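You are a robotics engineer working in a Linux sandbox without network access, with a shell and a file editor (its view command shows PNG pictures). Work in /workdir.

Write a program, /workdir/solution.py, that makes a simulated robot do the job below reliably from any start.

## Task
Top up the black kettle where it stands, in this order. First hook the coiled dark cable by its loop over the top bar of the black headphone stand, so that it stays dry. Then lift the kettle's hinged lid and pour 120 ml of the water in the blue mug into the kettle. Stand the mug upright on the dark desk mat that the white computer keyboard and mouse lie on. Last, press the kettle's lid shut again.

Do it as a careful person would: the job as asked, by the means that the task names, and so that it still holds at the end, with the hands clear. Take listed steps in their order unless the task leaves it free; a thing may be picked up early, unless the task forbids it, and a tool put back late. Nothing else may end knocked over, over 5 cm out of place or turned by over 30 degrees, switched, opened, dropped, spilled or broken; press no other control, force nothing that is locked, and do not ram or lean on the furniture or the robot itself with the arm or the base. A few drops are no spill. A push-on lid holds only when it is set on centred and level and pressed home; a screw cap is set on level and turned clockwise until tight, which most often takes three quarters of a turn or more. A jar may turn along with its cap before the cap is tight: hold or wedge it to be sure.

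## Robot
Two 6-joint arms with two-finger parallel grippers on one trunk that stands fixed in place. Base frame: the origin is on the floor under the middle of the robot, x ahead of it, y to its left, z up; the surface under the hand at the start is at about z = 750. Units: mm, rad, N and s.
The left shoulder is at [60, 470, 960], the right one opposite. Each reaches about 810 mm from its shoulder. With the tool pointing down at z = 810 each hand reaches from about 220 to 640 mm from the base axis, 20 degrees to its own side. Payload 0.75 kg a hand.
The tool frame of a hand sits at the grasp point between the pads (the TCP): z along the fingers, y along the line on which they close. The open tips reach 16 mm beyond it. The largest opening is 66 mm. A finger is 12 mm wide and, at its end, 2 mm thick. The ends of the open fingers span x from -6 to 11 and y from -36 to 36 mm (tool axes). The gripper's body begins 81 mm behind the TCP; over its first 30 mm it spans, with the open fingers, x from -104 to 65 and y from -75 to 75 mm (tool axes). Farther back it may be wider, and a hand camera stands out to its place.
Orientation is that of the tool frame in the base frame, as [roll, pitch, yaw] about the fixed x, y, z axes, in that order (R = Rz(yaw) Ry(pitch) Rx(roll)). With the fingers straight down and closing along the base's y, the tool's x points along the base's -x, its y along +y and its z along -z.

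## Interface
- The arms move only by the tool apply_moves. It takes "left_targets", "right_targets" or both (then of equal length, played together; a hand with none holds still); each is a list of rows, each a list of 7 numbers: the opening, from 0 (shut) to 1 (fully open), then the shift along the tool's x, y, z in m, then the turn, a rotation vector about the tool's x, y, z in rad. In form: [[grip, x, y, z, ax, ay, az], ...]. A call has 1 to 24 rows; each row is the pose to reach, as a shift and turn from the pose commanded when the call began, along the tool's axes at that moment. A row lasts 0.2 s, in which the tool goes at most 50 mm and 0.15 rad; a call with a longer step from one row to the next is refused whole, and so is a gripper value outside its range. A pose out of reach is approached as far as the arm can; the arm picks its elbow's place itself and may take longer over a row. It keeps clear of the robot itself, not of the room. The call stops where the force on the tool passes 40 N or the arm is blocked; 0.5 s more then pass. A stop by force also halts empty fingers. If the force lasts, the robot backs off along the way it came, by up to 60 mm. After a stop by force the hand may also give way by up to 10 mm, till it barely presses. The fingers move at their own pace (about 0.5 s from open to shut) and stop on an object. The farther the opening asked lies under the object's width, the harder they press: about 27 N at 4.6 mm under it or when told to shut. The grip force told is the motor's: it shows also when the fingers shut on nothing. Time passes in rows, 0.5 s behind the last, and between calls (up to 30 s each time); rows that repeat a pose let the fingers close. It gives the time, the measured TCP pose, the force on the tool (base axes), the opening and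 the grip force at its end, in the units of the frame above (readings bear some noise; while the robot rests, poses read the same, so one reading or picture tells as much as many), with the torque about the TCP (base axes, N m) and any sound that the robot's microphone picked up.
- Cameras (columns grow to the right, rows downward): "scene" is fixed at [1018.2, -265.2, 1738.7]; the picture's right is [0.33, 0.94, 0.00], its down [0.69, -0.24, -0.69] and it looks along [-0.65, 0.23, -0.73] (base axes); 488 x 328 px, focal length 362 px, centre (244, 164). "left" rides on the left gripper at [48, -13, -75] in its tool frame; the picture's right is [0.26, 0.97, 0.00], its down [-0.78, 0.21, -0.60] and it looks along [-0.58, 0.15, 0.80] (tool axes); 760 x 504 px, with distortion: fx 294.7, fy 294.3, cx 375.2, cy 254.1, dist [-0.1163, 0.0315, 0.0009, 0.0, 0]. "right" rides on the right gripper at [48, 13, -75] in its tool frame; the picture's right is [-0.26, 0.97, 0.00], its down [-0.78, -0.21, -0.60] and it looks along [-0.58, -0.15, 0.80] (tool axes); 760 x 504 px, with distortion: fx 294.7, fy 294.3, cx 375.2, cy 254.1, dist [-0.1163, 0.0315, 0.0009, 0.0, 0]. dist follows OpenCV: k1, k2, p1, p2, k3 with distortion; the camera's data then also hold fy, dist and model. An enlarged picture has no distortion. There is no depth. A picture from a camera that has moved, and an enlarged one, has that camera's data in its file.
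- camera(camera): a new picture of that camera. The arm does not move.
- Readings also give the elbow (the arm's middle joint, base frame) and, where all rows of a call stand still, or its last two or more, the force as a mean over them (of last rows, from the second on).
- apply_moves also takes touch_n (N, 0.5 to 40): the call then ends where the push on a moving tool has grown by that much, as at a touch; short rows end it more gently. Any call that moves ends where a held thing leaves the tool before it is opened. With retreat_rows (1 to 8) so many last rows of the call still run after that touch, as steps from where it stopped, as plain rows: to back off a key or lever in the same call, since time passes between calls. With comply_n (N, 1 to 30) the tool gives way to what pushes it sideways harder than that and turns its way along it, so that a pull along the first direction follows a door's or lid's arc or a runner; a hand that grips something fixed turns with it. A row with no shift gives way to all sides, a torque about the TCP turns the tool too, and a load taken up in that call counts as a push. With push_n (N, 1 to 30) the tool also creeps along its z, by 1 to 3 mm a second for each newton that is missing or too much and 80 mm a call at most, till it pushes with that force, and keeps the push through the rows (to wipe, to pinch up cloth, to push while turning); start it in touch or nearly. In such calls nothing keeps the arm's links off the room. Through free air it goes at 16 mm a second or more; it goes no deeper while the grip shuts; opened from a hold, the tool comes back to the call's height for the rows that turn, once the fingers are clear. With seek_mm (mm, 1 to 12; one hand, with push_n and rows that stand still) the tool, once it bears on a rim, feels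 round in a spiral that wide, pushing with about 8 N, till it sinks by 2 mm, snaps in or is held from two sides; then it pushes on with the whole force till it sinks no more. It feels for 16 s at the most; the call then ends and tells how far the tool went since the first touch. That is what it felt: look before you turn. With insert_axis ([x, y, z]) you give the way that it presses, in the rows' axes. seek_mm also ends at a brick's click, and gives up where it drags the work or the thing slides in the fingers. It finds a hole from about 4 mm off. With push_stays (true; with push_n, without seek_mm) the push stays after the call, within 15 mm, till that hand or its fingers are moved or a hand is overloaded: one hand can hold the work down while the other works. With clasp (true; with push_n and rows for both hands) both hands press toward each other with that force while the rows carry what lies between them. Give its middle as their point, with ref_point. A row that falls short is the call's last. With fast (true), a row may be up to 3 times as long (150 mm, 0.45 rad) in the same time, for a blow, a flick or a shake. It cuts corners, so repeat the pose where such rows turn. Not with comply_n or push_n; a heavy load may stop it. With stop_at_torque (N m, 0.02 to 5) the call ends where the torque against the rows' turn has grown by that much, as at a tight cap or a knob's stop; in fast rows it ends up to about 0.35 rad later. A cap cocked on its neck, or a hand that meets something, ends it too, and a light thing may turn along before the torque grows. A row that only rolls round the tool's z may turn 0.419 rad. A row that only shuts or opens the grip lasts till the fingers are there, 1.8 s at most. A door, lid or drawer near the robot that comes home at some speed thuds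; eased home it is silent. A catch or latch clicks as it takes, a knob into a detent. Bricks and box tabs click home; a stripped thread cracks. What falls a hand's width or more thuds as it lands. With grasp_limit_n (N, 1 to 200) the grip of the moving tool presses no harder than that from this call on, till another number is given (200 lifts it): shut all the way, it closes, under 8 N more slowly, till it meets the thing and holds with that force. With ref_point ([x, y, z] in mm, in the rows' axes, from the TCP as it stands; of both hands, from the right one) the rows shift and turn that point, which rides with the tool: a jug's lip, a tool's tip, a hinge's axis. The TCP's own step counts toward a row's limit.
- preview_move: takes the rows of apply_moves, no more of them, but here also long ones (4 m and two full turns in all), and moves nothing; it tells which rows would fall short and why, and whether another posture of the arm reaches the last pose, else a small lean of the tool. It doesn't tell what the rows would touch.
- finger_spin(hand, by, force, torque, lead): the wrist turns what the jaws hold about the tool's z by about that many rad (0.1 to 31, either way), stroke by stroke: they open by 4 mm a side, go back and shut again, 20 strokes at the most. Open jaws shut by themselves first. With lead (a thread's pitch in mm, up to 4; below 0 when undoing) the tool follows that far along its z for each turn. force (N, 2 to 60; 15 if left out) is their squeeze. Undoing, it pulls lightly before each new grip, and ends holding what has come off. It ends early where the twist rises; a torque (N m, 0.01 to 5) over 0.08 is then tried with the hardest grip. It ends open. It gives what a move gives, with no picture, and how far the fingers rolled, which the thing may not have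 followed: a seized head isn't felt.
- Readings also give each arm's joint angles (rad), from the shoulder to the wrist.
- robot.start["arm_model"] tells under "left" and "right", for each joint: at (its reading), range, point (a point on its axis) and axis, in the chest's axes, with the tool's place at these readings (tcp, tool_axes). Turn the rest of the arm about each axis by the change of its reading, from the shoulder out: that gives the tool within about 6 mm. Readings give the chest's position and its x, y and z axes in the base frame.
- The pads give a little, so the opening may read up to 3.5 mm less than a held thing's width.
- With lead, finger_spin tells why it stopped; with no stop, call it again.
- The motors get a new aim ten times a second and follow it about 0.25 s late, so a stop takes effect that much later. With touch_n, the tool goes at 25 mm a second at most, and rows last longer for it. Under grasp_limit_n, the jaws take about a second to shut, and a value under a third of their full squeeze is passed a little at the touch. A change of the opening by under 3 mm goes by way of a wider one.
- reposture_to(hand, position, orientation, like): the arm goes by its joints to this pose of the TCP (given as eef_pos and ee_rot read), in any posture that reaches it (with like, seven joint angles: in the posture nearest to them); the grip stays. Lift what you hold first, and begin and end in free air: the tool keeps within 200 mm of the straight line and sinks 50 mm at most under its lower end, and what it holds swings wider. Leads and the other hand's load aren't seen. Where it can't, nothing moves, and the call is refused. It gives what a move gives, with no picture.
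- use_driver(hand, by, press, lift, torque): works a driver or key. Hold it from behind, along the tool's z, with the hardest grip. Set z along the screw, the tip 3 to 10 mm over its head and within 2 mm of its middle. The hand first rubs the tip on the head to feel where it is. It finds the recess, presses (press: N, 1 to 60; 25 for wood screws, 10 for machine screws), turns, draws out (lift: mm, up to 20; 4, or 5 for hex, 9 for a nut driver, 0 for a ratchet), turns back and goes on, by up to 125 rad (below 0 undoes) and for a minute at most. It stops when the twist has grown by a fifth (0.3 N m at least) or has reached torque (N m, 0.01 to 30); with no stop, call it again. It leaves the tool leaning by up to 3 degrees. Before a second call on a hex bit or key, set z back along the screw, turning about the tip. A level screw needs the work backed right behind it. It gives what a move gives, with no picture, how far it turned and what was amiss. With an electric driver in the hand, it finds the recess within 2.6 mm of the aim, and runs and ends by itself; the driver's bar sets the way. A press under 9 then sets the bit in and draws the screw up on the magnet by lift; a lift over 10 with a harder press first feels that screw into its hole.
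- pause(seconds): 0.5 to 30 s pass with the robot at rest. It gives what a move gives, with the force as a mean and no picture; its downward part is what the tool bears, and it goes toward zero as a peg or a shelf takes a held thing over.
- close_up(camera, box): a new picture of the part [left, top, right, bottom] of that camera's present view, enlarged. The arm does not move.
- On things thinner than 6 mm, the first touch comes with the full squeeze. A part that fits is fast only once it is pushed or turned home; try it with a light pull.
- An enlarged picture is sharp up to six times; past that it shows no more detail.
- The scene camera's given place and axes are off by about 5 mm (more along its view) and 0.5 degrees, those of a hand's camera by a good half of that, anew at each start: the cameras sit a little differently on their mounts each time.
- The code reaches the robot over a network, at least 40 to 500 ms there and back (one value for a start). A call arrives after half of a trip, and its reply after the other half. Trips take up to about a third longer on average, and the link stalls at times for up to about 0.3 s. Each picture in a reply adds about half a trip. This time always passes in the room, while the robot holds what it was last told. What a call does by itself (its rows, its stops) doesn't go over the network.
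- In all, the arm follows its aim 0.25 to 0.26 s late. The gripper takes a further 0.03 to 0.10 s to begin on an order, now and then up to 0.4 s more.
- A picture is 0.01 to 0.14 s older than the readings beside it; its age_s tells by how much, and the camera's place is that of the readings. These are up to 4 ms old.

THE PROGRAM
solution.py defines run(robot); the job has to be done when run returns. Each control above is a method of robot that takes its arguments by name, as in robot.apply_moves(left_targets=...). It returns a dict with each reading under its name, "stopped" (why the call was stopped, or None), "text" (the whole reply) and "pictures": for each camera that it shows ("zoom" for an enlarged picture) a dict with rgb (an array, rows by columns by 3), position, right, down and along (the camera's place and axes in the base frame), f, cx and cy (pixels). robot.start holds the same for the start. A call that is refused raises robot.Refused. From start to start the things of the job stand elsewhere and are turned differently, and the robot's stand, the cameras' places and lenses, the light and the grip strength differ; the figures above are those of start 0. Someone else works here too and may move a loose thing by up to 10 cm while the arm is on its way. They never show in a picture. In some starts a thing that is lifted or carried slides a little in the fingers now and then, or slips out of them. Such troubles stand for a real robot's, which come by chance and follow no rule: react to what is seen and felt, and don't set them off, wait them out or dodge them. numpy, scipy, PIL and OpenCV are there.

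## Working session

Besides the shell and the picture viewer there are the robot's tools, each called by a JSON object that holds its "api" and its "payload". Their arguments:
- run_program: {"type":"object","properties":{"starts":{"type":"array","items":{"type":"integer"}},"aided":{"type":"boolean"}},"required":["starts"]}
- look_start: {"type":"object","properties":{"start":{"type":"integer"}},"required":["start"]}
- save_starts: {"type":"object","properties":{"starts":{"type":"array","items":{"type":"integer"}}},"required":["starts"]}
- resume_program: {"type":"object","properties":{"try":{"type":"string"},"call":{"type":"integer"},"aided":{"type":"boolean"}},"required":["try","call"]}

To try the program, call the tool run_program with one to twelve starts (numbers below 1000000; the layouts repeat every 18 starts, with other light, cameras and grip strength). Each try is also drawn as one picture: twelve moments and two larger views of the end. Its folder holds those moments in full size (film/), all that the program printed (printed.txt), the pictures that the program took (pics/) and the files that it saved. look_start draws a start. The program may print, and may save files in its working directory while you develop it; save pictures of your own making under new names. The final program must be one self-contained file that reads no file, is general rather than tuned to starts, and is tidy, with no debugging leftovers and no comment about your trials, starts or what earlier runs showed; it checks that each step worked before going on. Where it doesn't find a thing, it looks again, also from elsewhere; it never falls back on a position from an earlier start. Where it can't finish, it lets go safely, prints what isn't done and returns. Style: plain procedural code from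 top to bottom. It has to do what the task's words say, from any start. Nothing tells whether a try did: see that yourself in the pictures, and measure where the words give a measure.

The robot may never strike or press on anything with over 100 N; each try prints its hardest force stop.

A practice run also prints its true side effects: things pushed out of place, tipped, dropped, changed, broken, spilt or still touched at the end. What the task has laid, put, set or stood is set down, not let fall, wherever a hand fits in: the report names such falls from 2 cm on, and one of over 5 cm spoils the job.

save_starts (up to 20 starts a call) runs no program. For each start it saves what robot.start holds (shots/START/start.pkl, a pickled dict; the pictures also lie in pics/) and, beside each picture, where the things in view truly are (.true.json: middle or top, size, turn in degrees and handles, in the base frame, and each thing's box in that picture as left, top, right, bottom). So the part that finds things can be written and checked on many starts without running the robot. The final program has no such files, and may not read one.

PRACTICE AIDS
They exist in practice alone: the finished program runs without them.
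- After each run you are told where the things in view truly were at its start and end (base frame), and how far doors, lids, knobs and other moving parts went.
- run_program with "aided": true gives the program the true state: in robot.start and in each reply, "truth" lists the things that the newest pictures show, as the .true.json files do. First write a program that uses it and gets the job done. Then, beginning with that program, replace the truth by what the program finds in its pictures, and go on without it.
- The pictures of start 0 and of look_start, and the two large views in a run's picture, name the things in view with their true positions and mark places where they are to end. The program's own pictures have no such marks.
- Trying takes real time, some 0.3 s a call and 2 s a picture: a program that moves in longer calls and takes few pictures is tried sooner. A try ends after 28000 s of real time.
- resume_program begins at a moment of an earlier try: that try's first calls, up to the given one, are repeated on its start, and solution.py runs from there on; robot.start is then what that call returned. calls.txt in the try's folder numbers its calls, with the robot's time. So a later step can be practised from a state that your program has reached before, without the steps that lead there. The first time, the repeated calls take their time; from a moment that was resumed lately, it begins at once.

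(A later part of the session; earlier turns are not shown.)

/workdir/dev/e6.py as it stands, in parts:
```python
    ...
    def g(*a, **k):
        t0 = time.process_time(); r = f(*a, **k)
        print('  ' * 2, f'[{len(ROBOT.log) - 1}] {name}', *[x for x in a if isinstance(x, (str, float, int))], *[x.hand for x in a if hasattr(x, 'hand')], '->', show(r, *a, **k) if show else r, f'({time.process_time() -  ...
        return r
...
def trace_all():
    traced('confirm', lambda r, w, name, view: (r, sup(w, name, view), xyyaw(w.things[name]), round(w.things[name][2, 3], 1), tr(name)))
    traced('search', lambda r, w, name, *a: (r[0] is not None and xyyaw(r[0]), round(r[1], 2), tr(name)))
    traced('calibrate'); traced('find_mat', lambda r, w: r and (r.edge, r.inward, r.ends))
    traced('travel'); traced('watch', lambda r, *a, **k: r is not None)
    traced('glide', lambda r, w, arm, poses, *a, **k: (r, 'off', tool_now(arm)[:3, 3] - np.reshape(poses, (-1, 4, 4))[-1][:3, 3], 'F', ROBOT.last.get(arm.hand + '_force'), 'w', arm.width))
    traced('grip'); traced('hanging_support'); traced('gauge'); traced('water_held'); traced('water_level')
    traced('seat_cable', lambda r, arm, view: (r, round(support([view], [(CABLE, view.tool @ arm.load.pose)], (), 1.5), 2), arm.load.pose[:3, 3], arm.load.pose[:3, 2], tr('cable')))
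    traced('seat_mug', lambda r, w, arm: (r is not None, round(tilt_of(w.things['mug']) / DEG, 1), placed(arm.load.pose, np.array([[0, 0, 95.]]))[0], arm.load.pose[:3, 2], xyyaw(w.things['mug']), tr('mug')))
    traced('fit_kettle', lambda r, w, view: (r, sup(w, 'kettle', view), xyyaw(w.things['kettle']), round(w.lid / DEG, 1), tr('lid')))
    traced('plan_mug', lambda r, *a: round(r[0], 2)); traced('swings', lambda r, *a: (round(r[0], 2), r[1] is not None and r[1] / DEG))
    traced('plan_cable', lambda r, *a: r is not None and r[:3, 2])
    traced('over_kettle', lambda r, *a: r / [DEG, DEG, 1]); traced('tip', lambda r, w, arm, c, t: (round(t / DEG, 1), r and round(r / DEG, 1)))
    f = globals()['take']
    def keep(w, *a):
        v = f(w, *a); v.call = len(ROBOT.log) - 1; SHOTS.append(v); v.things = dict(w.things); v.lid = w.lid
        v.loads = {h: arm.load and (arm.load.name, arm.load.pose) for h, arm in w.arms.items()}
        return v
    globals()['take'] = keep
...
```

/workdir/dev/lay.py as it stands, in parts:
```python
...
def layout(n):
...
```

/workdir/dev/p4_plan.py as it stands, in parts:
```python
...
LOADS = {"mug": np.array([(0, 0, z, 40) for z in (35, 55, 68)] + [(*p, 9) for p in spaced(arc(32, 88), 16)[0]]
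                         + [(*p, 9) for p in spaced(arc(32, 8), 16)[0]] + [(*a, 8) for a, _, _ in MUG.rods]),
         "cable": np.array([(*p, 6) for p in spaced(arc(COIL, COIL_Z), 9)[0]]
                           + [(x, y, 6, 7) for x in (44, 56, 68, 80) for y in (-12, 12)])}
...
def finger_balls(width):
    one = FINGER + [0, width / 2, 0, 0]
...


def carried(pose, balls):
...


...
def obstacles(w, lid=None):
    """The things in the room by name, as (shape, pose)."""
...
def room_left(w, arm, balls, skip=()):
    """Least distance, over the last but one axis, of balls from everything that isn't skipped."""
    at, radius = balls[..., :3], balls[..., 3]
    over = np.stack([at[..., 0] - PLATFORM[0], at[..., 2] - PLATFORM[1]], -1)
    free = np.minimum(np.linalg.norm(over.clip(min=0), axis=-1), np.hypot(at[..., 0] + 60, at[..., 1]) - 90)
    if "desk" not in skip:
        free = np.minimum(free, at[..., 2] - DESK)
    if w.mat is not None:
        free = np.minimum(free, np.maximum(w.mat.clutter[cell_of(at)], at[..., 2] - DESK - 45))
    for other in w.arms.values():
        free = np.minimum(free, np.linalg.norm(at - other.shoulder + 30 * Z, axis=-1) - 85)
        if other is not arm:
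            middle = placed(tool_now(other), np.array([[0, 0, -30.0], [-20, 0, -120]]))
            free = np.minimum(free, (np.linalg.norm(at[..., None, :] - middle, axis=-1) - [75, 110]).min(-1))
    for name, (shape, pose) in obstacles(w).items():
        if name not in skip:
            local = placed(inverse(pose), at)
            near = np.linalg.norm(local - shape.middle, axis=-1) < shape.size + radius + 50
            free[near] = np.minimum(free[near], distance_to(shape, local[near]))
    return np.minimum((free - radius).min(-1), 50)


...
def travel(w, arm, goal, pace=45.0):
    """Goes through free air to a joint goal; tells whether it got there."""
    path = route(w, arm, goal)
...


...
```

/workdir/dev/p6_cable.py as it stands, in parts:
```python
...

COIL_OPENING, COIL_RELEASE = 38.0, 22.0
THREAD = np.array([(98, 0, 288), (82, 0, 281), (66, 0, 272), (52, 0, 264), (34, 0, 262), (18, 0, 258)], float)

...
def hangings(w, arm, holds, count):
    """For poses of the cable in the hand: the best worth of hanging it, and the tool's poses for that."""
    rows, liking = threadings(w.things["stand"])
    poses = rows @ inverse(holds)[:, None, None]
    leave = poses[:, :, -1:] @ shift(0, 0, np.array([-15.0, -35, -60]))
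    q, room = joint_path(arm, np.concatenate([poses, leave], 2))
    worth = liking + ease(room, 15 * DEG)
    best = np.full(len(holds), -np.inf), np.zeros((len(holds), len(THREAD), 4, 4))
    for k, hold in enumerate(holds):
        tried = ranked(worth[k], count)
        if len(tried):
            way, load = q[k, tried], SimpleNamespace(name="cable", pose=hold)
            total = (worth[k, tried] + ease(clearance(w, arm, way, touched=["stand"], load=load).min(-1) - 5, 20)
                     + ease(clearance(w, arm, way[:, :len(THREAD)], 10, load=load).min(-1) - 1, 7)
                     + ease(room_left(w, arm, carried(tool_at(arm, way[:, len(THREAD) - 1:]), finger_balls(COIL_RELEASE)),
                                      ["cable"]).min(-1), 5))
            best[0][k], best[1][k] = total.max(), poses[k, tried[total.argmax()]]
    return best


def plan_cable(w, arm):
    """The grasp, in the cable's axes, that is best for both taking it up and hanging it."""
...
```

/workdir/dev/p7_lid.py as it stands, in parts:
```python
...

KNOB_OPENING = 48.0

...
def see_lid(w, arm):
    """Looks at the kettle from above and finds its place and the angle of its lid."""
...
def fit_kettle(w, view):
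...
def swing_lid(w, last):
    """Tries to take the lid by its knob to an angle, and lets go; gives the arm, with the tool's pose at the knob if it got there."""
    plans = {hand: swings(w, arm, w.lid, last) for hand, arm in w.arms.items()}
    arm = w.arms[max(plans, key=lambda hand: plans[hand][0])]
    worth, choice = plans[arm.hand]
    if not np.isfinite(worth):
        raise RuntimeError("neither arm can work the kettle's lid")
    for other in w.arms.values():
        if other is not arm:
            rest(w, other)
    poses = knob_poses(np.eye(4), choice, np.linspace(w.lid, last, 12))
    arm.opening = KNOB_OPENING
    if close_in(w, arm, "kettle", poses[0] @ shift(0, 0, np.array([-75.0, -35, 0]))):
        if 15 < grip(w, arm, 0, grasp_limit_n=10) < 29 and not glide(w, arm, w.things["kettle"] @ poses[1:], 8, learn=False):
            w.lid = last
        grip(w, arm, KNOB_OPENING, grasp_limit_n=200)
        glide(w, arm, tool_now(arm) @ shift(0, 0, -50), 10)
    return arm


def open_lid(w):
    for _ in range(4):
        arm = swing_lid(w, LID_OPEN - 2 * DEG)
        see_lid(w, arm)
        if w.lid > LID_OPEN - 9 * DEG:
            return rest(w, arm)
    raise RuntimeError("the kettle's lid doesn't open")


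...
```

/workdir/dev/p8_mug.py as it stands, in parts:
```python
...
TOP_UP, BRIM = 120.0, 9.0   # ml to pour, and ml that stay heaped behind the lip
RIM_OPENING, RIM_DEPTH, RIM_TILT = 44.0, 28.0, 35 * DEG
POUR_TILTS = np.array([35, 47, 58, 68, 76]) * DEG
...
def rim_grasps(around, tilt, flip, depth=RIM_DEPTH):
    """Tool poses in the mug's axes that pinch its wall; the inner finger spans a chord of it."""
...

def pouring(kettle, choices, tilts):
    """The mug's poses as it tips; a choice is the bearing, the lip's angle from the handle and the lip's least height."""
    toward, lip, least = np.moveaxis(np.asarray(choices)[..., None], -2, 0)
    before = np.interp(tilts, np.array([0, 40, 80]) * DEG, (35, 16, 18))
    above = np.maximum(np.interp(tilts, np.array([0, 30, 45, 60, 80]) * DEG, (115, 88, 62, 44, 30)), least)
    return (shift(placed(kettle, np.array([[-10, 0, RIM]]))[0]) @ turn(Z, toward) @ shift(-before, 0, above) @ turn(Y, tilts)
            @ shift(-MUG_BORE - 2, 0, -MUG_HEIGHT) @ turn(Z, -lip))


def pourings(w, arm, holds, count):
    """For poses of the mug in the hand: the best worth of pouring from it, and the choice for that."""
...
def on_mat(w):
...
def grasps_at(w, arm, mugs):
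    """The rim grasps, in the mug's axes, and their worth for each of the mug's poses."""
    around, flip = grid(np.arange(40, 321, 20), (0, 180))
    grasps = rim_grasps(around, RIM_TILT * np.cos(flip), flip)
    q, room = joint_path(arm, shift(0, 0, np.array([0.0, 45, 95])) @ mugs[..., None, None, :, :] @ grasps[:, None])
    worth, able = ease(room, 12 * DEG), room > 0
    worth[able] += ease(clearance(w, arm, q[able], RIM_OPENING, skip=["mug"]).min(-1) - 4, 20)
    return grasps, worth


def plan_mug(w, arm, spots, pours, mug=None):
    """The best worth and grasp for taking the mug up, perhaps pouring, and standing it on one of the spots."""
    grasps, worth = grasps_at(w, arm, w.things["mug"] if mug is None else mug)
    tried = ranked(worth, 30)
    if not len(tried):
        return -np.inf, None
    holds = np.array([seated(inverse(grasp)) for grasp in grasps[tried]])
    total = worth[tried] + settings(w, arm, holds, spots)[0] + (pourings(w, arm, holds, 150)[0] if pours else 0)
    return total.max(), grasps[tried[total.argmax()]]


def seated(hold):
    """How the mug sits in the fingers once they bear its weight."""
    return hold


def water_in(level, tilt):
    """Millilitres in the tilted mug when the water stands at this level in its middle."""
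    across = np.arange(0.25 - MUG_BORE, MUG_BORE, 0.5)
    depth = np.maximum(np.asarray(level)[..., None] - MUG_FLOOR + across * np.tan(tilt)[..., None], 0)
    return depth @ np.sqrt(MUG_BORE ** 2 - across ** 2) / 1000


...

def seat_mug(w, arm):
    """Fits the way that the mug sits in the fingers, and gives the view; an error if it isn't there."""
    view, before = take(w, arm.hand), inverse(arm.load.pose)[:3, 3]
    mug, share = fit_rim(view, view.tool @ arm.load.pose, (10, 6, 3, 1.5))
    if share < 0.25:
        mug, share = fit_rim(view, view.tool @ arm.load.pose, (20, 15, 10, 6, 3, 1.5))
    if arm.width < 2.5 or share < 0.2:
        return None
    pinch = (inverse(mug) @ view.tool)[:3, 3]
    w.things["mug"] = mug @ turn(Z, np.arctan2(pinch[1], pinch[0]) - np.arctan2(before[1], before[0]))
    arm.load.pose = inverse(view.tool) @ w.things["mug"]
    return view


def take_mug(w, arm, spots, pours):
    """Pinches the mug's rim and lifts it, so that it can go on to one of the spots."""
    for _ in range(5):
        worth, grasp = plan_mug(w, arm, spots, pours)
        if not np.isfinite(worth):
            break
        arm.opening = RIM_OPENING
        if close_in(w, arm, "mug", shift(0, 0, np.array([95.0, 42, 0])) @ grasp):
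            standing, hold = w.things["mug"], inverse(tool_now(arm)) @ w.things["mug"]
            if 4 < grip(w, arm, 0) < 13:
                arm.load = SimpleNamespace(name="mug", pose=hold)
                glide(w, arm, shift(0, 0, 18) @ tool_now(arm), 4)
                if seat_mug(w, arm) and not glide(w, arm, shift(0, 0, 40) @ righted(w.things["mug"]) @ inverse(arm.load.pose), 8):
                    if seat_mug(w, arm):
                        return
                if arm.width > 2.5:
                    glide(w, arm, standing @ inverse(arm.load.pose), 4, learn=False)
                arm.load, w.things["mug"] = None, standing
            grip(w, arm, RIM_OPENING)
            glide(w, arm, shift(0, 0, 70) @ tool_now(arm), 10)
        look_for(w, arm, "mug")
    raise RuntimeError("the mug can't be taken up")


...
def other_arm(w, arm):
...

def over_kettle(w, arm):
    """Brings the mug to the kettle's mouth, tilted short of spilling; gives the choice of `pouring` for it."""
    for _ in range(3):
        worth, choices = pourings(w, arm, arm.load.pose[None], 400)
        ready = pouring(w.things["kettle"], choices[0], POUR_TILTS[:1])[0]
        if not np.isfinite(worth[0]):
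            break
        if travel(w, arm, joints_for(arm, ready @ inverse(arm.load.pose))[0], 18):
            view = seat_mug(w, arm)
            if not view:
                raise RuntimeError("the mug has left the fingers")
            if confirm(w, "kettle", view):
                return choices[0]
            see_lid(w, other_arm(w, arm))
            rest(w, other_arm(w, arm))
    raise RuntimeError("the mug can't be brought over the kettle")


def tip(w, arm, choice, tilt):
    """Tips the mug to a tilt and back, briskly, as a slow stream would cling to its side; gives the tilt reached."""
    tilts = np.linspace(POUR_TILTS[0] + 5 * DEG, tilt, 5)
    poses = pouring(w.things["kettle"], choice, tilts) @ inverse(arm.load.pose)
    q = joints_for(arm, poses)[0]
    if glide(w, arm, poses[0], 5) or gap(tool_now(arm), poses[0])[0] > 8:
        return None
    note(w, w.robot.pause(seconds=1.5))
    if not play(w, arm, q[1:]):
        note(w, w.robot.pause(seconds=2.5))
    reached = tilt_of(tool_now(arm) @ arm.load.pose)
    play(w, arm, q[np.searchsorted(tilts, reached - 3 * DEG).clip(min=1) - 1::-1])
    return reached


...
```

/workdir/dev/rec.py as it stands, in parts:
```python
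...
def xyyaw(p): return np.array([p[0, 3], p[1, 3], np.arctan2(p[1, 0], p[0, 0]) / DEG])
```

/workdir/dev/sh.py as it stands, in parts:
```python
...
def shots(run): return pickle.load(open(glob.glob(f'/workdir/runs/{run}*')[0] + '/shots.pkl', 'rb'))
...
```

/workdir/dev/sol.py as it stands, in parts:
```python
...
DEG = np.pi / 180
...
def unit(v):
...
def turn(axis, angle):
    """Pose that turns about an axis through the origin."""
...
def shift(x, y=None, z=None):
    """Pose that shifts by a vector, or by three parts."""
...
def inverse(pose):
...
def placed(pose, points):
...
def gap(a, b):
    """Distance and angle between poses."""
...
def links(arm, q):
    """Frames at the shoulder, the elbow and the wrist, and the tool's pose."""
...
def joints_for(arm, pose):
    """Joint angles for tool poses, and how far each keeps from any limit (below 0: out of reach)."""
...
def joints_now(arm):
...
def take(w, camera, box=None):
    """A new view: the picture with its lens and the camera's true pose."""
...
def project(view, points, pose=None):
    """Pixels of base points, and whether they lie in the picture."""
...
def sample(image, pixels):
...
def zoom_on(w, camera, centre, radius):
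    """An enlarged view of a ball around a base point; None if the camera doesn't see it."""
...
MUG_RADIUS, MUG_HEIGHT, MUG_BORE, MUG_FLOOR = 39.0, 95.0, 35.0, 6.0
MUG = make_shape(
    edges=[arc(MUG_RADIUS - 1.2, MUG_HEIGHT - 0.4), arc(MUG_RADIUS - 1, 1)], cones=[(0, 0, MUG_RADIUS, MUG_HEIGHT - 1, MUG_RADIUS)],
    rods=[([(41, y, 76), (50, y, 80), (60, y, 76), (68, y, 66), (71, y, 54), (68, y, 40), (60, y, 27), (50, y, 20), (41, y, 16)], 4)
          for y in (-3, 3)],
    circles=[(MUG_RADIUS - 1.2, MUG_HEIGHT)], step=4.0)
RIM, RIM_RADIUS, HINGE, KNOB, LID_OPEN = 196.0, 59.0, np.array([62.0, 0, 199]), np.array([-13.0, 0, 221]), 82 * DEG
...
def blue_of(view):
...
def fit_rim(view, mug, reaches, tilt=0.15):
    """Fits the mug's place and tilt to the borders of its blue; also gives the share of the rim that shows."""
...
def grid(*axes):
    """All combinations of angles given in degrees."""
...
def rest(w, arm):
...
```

View /workdir/pics/m.png

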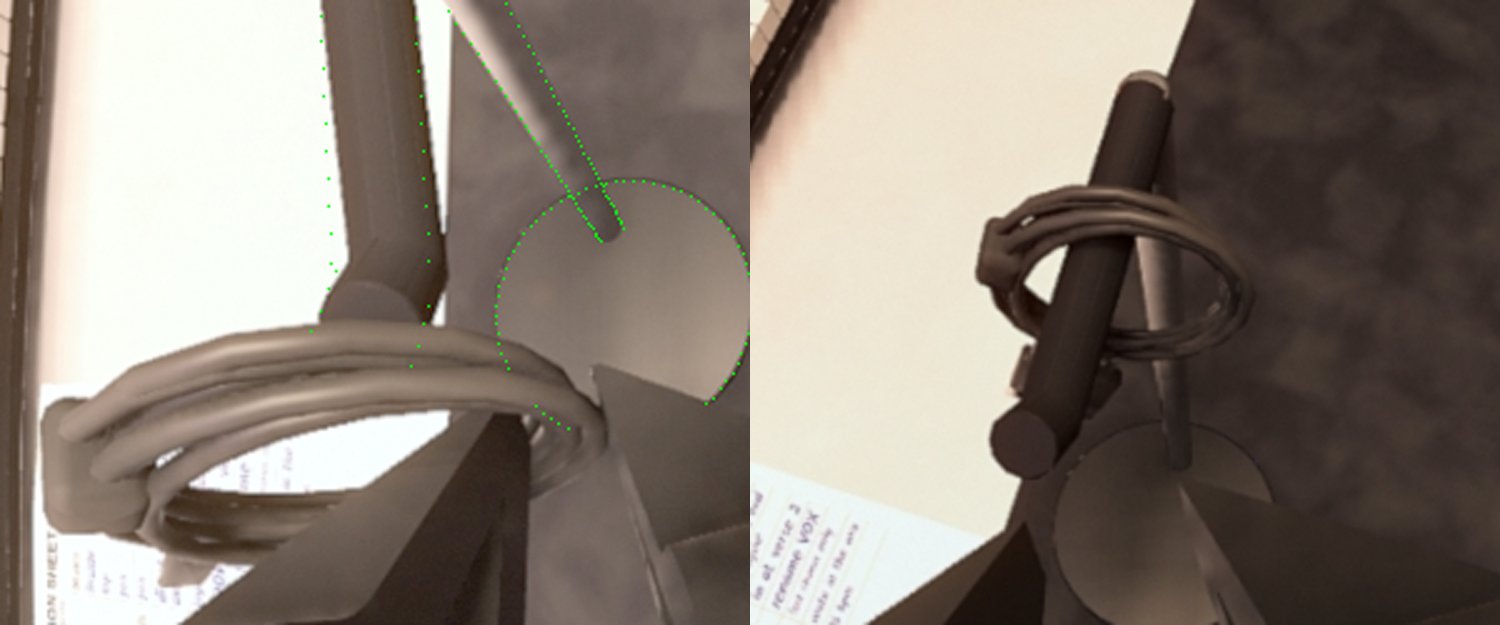

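```bash
cd /workdir/dev; python3 - <<'EOF'
s = open('p4_plan.py').read()
old = s[s.index("        if other is not arm:\n"):s.index("    for name, (shape, pose) in obstacles(w).items():")]
s = s.replace(old, '''        if other is not arm:
            _, elbow, _, tool = links(other, joints_now(other))
            bulk = [carried(tool, np.array([(0, 0, -30, 70.0), (-20, 0, -120, 105)])),
                    carried(elbow, np.array([(0, 0, z, 55.0) for z in (0, 80, 160, 240)]))]
            if other.load:
                bulk.append(carried(tool @ other.load.pose, np.array([(10, 0, 45, 80.0)])))
            for *centre, size in np.vstack(bulk):
                free = np.minimum(free, np.linalg.norm(at - centre, axis=-1) - size)
''')
open('p4_plan.py', 'w').write(s)

s = open('p6_cable.py').read()
s = s.replace("COIL_OPENING, COIL_RELEASE = 38.0, 22.0", "COIL_OPENING, COIL_RELEASE = 38.0, 19.0")
s = s.replace("(34, 0, 262), (18, 0, 258)]", "(38, 0, 261), (26, 0, 257)]")
s = s.replace('''    poses = rows @ inverse(holds)[:, None, None]
    leave''', '''    tools = inverse(holds)
    poses = rows @ (shift(4 * unit(tools[:, :3, 3] * [1, 1, 0])) @ tools)[:, None, None]
    leave''')
s = s.replace("10, load=load).min(-1) - 1, 7)", "12, load=load).min(-1) - 1, 10)")
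s = s.replace('''["cable"]).min(-1), 5))''', '''["cable"]).min(-1), 12))''')
open('p6_cable.py', 'w').write(s)

s = open('p8_mug.py').read()
old = s[s.index("RIM_OPENING, RIM_DEPTH"):s.index("def pouring(")]
s = s.replace(old, '''RIM_OPENING, RIM_TILT = 44.0, 35 * DEG
POUR_TILTS = np.array([35, 47, 58, 68, 76]) * DEG


def rim_holds():
    """Poses of the mug in the tool's axes when its wall is pinched from a slant, with either finger inside."""
    around, side = grid(np.arange(40, 321, 20), (-90, 90))
    return (shift(4.8, 34.3 * np.sign(side), -11.5) @ turn(Y, np.pi - RIM_TILT) @ turn(Z, -side - around)
            @ shift(0, 0, -MUG_HEIGHT))


''')
s = s.replace('''    around, flip = grid(np.arange(40, 321, 20), (0, 180))
    grasps = rim_grasps(around, RIM_TILT * np.cos(flip), flip)
''', '''    grasps = inverse(rim_holds())
''')
s = s.replace("    holds = np.array([seated(inverse(grasp)) for grasp in grasps[tried]])\n", "    holds = inverse(grasps[tried])\n")
s = s.replace(s[s.index("def seated("):s.index("def water_in(")], "")
old = s[s.index("def seat_mug("):s.index("def take_mug(")]
s = s.replace(old, '''def turned_to_handle(view, mug):
    """The mug's pose, turned so that its handle lies on blue, if the view shows it."""
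    angles = np.arange(-30, 31, 3) * DEG
    handle = MUG.tubes[(MUG.tubes[:, 0] > 48) & (MUG.tubes[:, 2] > 50), :3]
    pixels, seen = project(view, placed(mug @ turn(Z, angles), handle))
    share = ((sample(blue_of(view), pixels) > 0.1) & seen).mean(1)
    return mug @ turn(Z, np.average(angles, weights=share ** 6)) if share.max() > 0.6 else mug


def seat_mug(w, arm):
    """Fits the way that the mug sits in the fingers; tells whether it is still there."""
    view = take(w, arm.hand)
    for reaches in ((10, 6, 3, 1.5), (20, 15, 10, 6, 3, 1.5)):
        mug, share = fit_rim(view, view.tool @ arm.load.pose, reaches)
        if share > 0.25 and arm.width > 2.5:
            w.things["mug"] = turned_to_handle(view, mug)
            arm.load.pose = inverse(view.tool) @ w.things["mug"]
            return True
    return False


''')
old = s[s.index("def over_kettle("):s.index("def tip(")]
s = s.replace(old, '''def kettle_stays(w, arm):
    """Whether the open kettle is still where it was, as the scene camera or else the free hand sees it."""
    kettle = w.things["kettle"]
    view = zoom_on(w, "scene", kettle[:3, 3] + 150 * Z, 170)
    if not (view and fit_kettle(w, view) and w.lid > LID_WIDE and gap(kettle, w.things["kettle"])[0] < 15):
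        w.things["kettle"] = kettle
        see_lid(w, other_arm(w, arm))
        rest(w, other_arm(w, arm))
    if w.lid < LID_WIDE:
        raise RuntimeError("the kettle's lid has fallen")
    if gap(kettle, w.things["kettle"])[0] > 15:
        return False
    w.things["kettle"] = kettle
    return True


def over_kettle(w, arm):
    """Brings the mug to the kettle's mouth, tilted short of spilling; gives the choice of `pouring` for it."""
    for _ in range(4):
        worth, choices = pourings(w, arm, arm.load.pose[None], 400)
        ready = pouring(w.things["kettle"], choices[0], POUR_TILTS[:1])[0]
        if not np.isfinite(worth[0]):
            break
        if travel(w, arm, joints_for(arm, ready @ inverse(arm.load.pose))[0], 18):
            if not seat_mug(w, arm):
                raise RuntimeError("the mug has left the fingers")
            if kettle_stays(w, arm):
                return choices[0]
    raise RuntimeError("the mug can't be brought over the kettle")


''')
s = s.replace('''    for _ in range(3):
        take_mug(w, arm, on_mat(w), True)''', '''    for _ in range(3):
        see_lid(w, arm)
        take_mug(w, arm, on_mat(w), True)''')
open('p8_mug.py', 'w').write(s)
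s = open('p7_lid.py').read()
s = s.replace("KNOB_OPENING = 48.0", "KNOB_OPENING, LID_WIDE = 48.0, 70 * DEG").replace("w.lid > LID_OPEN - 9 * DEG", "w.lid > LID_WIDE")
open('p7_lid.py', 'w').write(s)
s = open('e6.py').read()
s = s.replace("lambda r, w, arm: (r is not None, round(tilt_of", "lambda r, w, arm: (r, round(tilt_of")
open('e6.py', 'w').write(s)
EOF
./build.sh; cat > t24.py <<'EOF'
from sh import *
H = rim_holds(); g = inverse(H)
for k in (0, 1, 10, 11): print(placed(H[k], np.array([[0, 0, 95.]]))[0], H[k][:3, 2], 'tcp in mug', g[k][:3, 3], np.arctan2(g[k][1, 3], g[k][0, 3]) / DEG)
S = {v.call: v for v in shots('013')}
for c in (91, 96):
    v = S[c]; M = v.tool @ S[101].loads['left'][1]
    for d in (-10, 0, 10): print(xyyaw(M @ turn(Z, d * DEG)), xyyaw(turned_to_handle(v, M @ turn(Z, d * DEG))))
from lay import layout
for n in range(18):
    w = layout(n); w.mat = None; R = w.arms['right']; t = time.time()
    grasp = plan_cable(w, R); t = time.time() - t
    hold = inverse(grasp); worth, P = hangings(w, R, hold[None], 400); P = P[0]
    load = SimpleNamespace(name='cable', pose=hold)
    ring = room_left(w, R, carried(P @ hold, LOADS['cable']), ['cable']).min()
    fing = room_left(w, R, carried(P, finger_balls(12)), ['cable']).min(); rel = room_left(w, R, carried(P[-1], finger_balls(COIL_RELEASE)), ['cable']).min()
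    F = inverse(w.things['stand']) @ P[-1] @ hold
    print(n, round(t, 1), round(worth[0], 2), 'tilt', round(np.arcsin(grasp[2, 0]) / DEG), 'ring %.1f finger %.1f release %.1f' % (ring, fing, rel), 'plugs', F[:3, 0], 'normal', F[:3, 2], 'room', round(joints_for(R, P)[1].min() / DEG))
EOF
python3 t24.py
```

```text
1785 ../solution.py
[  4.8 -34.3 -11.5] [ 0.57  0.   -0.82] tcp in mug [24.56 24.09 82.83] 44.441442988731886
[  4.8  34.3 -11.5] [ 0.57  0.   -0.82] tcp in mug [27.99 20.01 82.83] 35.55855701126812
[  4.8 -34.3 -11.5] [ 0.57  0.   -0.82] tcp in mug [-27.99  20.01  82.83] 144.4414429887319
[  4.8  34.3 -11.5] [ 0.57  0.   -0.82] tcp in mug [-24.56  24.09  82.83] 135.5585570112681
[358.95 164.95  86.48] [358.95 164.95  86.85]
[358.95 164.95  96.49] [358.95 164.95  86.71]
[358.95 164.95 106.49] [358.95 164.95  86.88]
[421.25  51.55  24.94] [421.25  51.55  25.99]
[421.25  51.55  36.72] [421.25  51.55  25.02]
[421.25  51.55  48.89] [421.25  51.55  25.53]
0 8.2 -0.24 tilt 35 ring 8.8 finger 11.2 release 8.1 plugs [ 0.26 -0.29 -0.92] normal [0.96 0.2  0.21] room 39
1 8.4 -0.16 tilt -42 ring 10.2 finger 11.5 release 8.9 plugs [ 0.2   0.04 -0.98] normal [0.96 0.2  0.21] room 16
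2 7.7 -0.15 tilt -35 ring 10.4 finger 11.4 release 8.9 plugs [ 0.12  0.38 -0.92] normal [0.96 0.2  0.21] room 16
3 7.5 -0.15 tilt -42 ring 8.9 finger 12.5 release 10.0 plugs [ 0.2   0.04 -0.98] normal [0.96 0.2  0.21] room 28
4 2.5 -0.22 tilt -35 ring 8.3 finger 12.1 release 9.0 plugs [ 0.12  0.38 -0.92] normal [0.96 0.2  0.21] room 23
5 7.7 -0.15 tilt -42 ring 8.9 finger 12.5 release 10.0 plugs [ 0.2   0.04 -0.98] normal [0.96 0.2  0.21] room 16
6 5.0 -0.24 tilt -35 ring 8.5 finger 12.0 release 9.0 plugs [ 0.28  0.83 -0.49] normal [ 0.96 -0.2   0.21] room 15
7 10.2 -0.16 tilt -42 ring 9.5 finger 11.5 release 9.0 plugs [ 0.26 -0.29 -0.92] normal [0.96 0.2  0.21] room 15
8 7.2 -0.36 tilt -42 ring 9.8 finger 9.5 release 7.5 plugs [-0.17 -0.97 -0.17] normal [ 0.96 -0.2   0.21] room 13
9 6.3 -0.17 tilt -42 ring 9.5 finger 11.5 release 9.0 plugs [ 0.02  0.66 -0.75] normal [0.96 0.2  0.21] room 22
10 3.4 -0.25 tilt -42 ring 9.8 finger 9.5 release 7.5 plugs [ 0.12  0.38 -0.92] normal [0.96 0.2  0.21] room 15
11 4.4 -0.24 tilt -42 ring 7.0 finger 12.4 release 12.3 plugs [ 0.2  -0.04 -0.98] normal [-0.96  0.2  -0.21] room 19
12 4.2 -0.37 tilt 35 ring 6.8 finger 9.9 release 11.3 plugs [-0.18  0.85 -0.5 ] normal [0.98 0.21 0.  ] room 18
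13 6.5 -0.16 tilt -42 ring 9.5 finger 11.5 release 9.0 plugs [ 0.26  0.29 -0.92] normal [ 0.96 -0.2   0.21] room 41
14 5.1 -0.14 tilt -35 ring 10.4 finger 11.8 release 9.1 plugs [ 0.2   0.04 -0.98] normal [0.96 0.2  0.21] room 17
15 1.4 -0.2 tilt -35 ring 10.0 finger 10.1 release 8.2 plugs [ 0.29  0.6  -0.75] normal [ 0.96 -0.2   0.21] room 15
16 7.5 -0.21 tilt -42 ring 10.0 finger 10.5 release 8.1 plugs [ 0.26 -0.29 -0.92] normal [0.96 0.2  0.21] room 13
17 11.3 -0.23 tilt -42 ring 9.5 finger 9.2 release 8.1 plugs [ 0.31 -0.64 -0.7 ] normal [ 0.91 -0.    0.41] room 17
```

```bash
cd /workdir; ls; ls dev; wc -l dev/p*.py; cat dev/go.sh dev/build.sh dev/e6.py
```

```text
__pycache__
dev
pics
runs
shots
solution.py
start0
__pycache__
build.sh
common.py
e1.py
e2.py
e3.py
e4.py
e5.py
e6.py
e_now.py
go.sh
kin.py
lay.py
mont.py
p1_arm.py
p2_calib.py
p3_things.py
p4_plan.py
p5_look.py
p6_cable.py
p7_lid.py
p8_mug.py
p9_run.py
pr.sh
rec.py
reg_003_start4.pkl
reg_003_start7.pkl
sh.py
sol.py
t1.py
t10.py
t11.py
t12.py
t13.py
t14.py
t15.py
t16.py
t17.py
t18.py
t19.py
t2.py
t20.py
t21.py
t22.py
t23.py
t24.py
t3.py
t4.py
t5.py
t6.py
t7.py
t8.py
t9.py
u.py
vis.py
  248 dev/p1_arm.py
  276 dev/p2_calib.py
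  390 dev/p3_things.py
  164 dev/p4_plan.py
  111 dev/p5_look.py
  150 dev/p6_cable.py
  114 dev/p7_lid.py
  300 dev/p8_mug.py
   32 dev/p9_run.py
 1785 total
#!/bin/bash
# go.sh "steps" [resume pickle] [extra file]
cd /workdir/dev
( cat e6.py; echo "STEPS = '$1'.split()"; if [ -n "$2" ]; then echo "RESUME = '$(ls /workdir/runs/$2)'"; else echo "RESUME = None"; fi; [ -n "$3" ] && cat $3 ) > e_now.py
./build.sh e_now.py
#!/bin/bash
# build.sh [experiment.py] : solution.py = parts (+ recorder + experiment)
cd /workdir/dev
cat p[0-9]_*.py > sol.py
if [ -n "$1" ]; then cat sol.py rec.py "$1" > ../solution.py; else cp sol.py ../solution.py; fi
python3 -m py_compile ../solution.py && wc -l ../solution.py
def traced(name, show=None):
    f = globals()[name]
    def g(*a, **k):
        t0 = time.process_time(); r = f(*a, **k)
        print('  ' * 2, f'[{len(ROBOT.log) - 1}] {name}', *[x for x in a if isinstance(x, (str, float, int))], *[x.hand for x in a if hasattr(x, 'hand')], '->', show(r, *a, **k) if show else r, f'({time.process_time() - t0:.1f}s)')
        return r
    globals()[name] = g
def tr(name):
    t = truth_pose(ROBOT, name)
    return t and {k: t[k] for k in ('centre', 'top', 'yaw', 'tilt', 'now') if k in t}
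def sup(w, name, view): return round(support([view], parts_of(w, name, w.things[name]), blockers_for(w, name), 1.5), 2)
def trace_all():
    traced('confirm', lambda r, w, name, view: (r, sup(w, name, view), xyyaw(w.things[name]), round(w.things[name][2, 3], 1), tr(name)))
    traced('search', lambda r, w, name, *a: (r[0] is not None and xyyaw(r[0]), round(r[1], 2), tr(name)))
    traced('calibrate'); traced('find_mat', lambda r, w: r and (r.edge, r.inward, r.ends))
    traced('travel'); traced('watch', lambda r, *a, **k: r is not None)
    traced('glide', lambda r, w, arm, poses, *a, **k: (r, 'off', tool_now(arm)[:3, 3] - np.reshape(poses, (-1, 4, 4))[-1][:3, 3], 'F', ROBOT.last.get(arm.hand + '_force'), 'w', arm.width))
    traced('grip'); traced('hanging_support'); traced('gauge'); traced('water_held'); traced('water_level')
    traced('seat_cable', lambda r, arm, view: (r, round(support([view], [(CABLE, view.tool @ arm.load.pose)], (), 1.5), 2), arm.load.pose[:3, 3], arm.load.pose[:3, 2], tr('cable')))
    traced('seat_mug', lambda r, w, arm: (r, round(tilt_of(w.things['mug']) / DEG, 1), placed(arm.load.pose, np.array([[0, 0, 95.]]))[0], arm.load.pose[:3, 2], xyyaw(w.things['mug']), tr('mug')))
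    traced('fit_kettle', lambda r, w, view: (r, sup(w, 'kettle', view), xyyaw(w.things['kettle']), round(w.lid / DEG, 1), tr('lid')))
    traced('plan_mug', lambda r, *a: round(r[0], 2)); traced('swings', lambda r, *a: (round(r[0], 2), r[1] is not None and r[1] / DEG))
    traced('plan_cable', lambda r, *a: r is not None and r[:3, 2])
    traced('over_kettle', lambda r, *a: r / [DEG, DEG, 1]); traced('tip', lambda r, w, arm, c, t: (round(t / DEG, 1), r and round(r / DEG, 1)))
    f = globals()['take']
    def keep(w, *a):
        v = f(w, *a); v.call = len(ROBOT.log) - 1; SHOTS.append(v); v.things = dict(w.things); v.lid = w.lid
        v.loads = {h: arm.load and (arm.load.name, arm.load.pose) for h, arm in w.arms.items()}
        return v
    globals()['take'] = keep
SHOTS = []
def run(robot):
    global ROBOT
    robot = ROBOT = Recorder(robot)
    trace_all()
    w = restore(robot, RESUME) if RESUME else make_world(robot)
    try:
        for step in STEPS:
            print('==', step); globals()[step](w)
            if step != 'survey': checkpoint(w, step)
    except Exception:
        traceback.print_exc(file=sys.stdout)
    finally:
        robot.save()
        for v in SHOTS: v.cache = {}
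        pickle.dump([v for v in SHOTS if not any(v is u for u in w.views)], open('shots.pkl', 'wb'))
```

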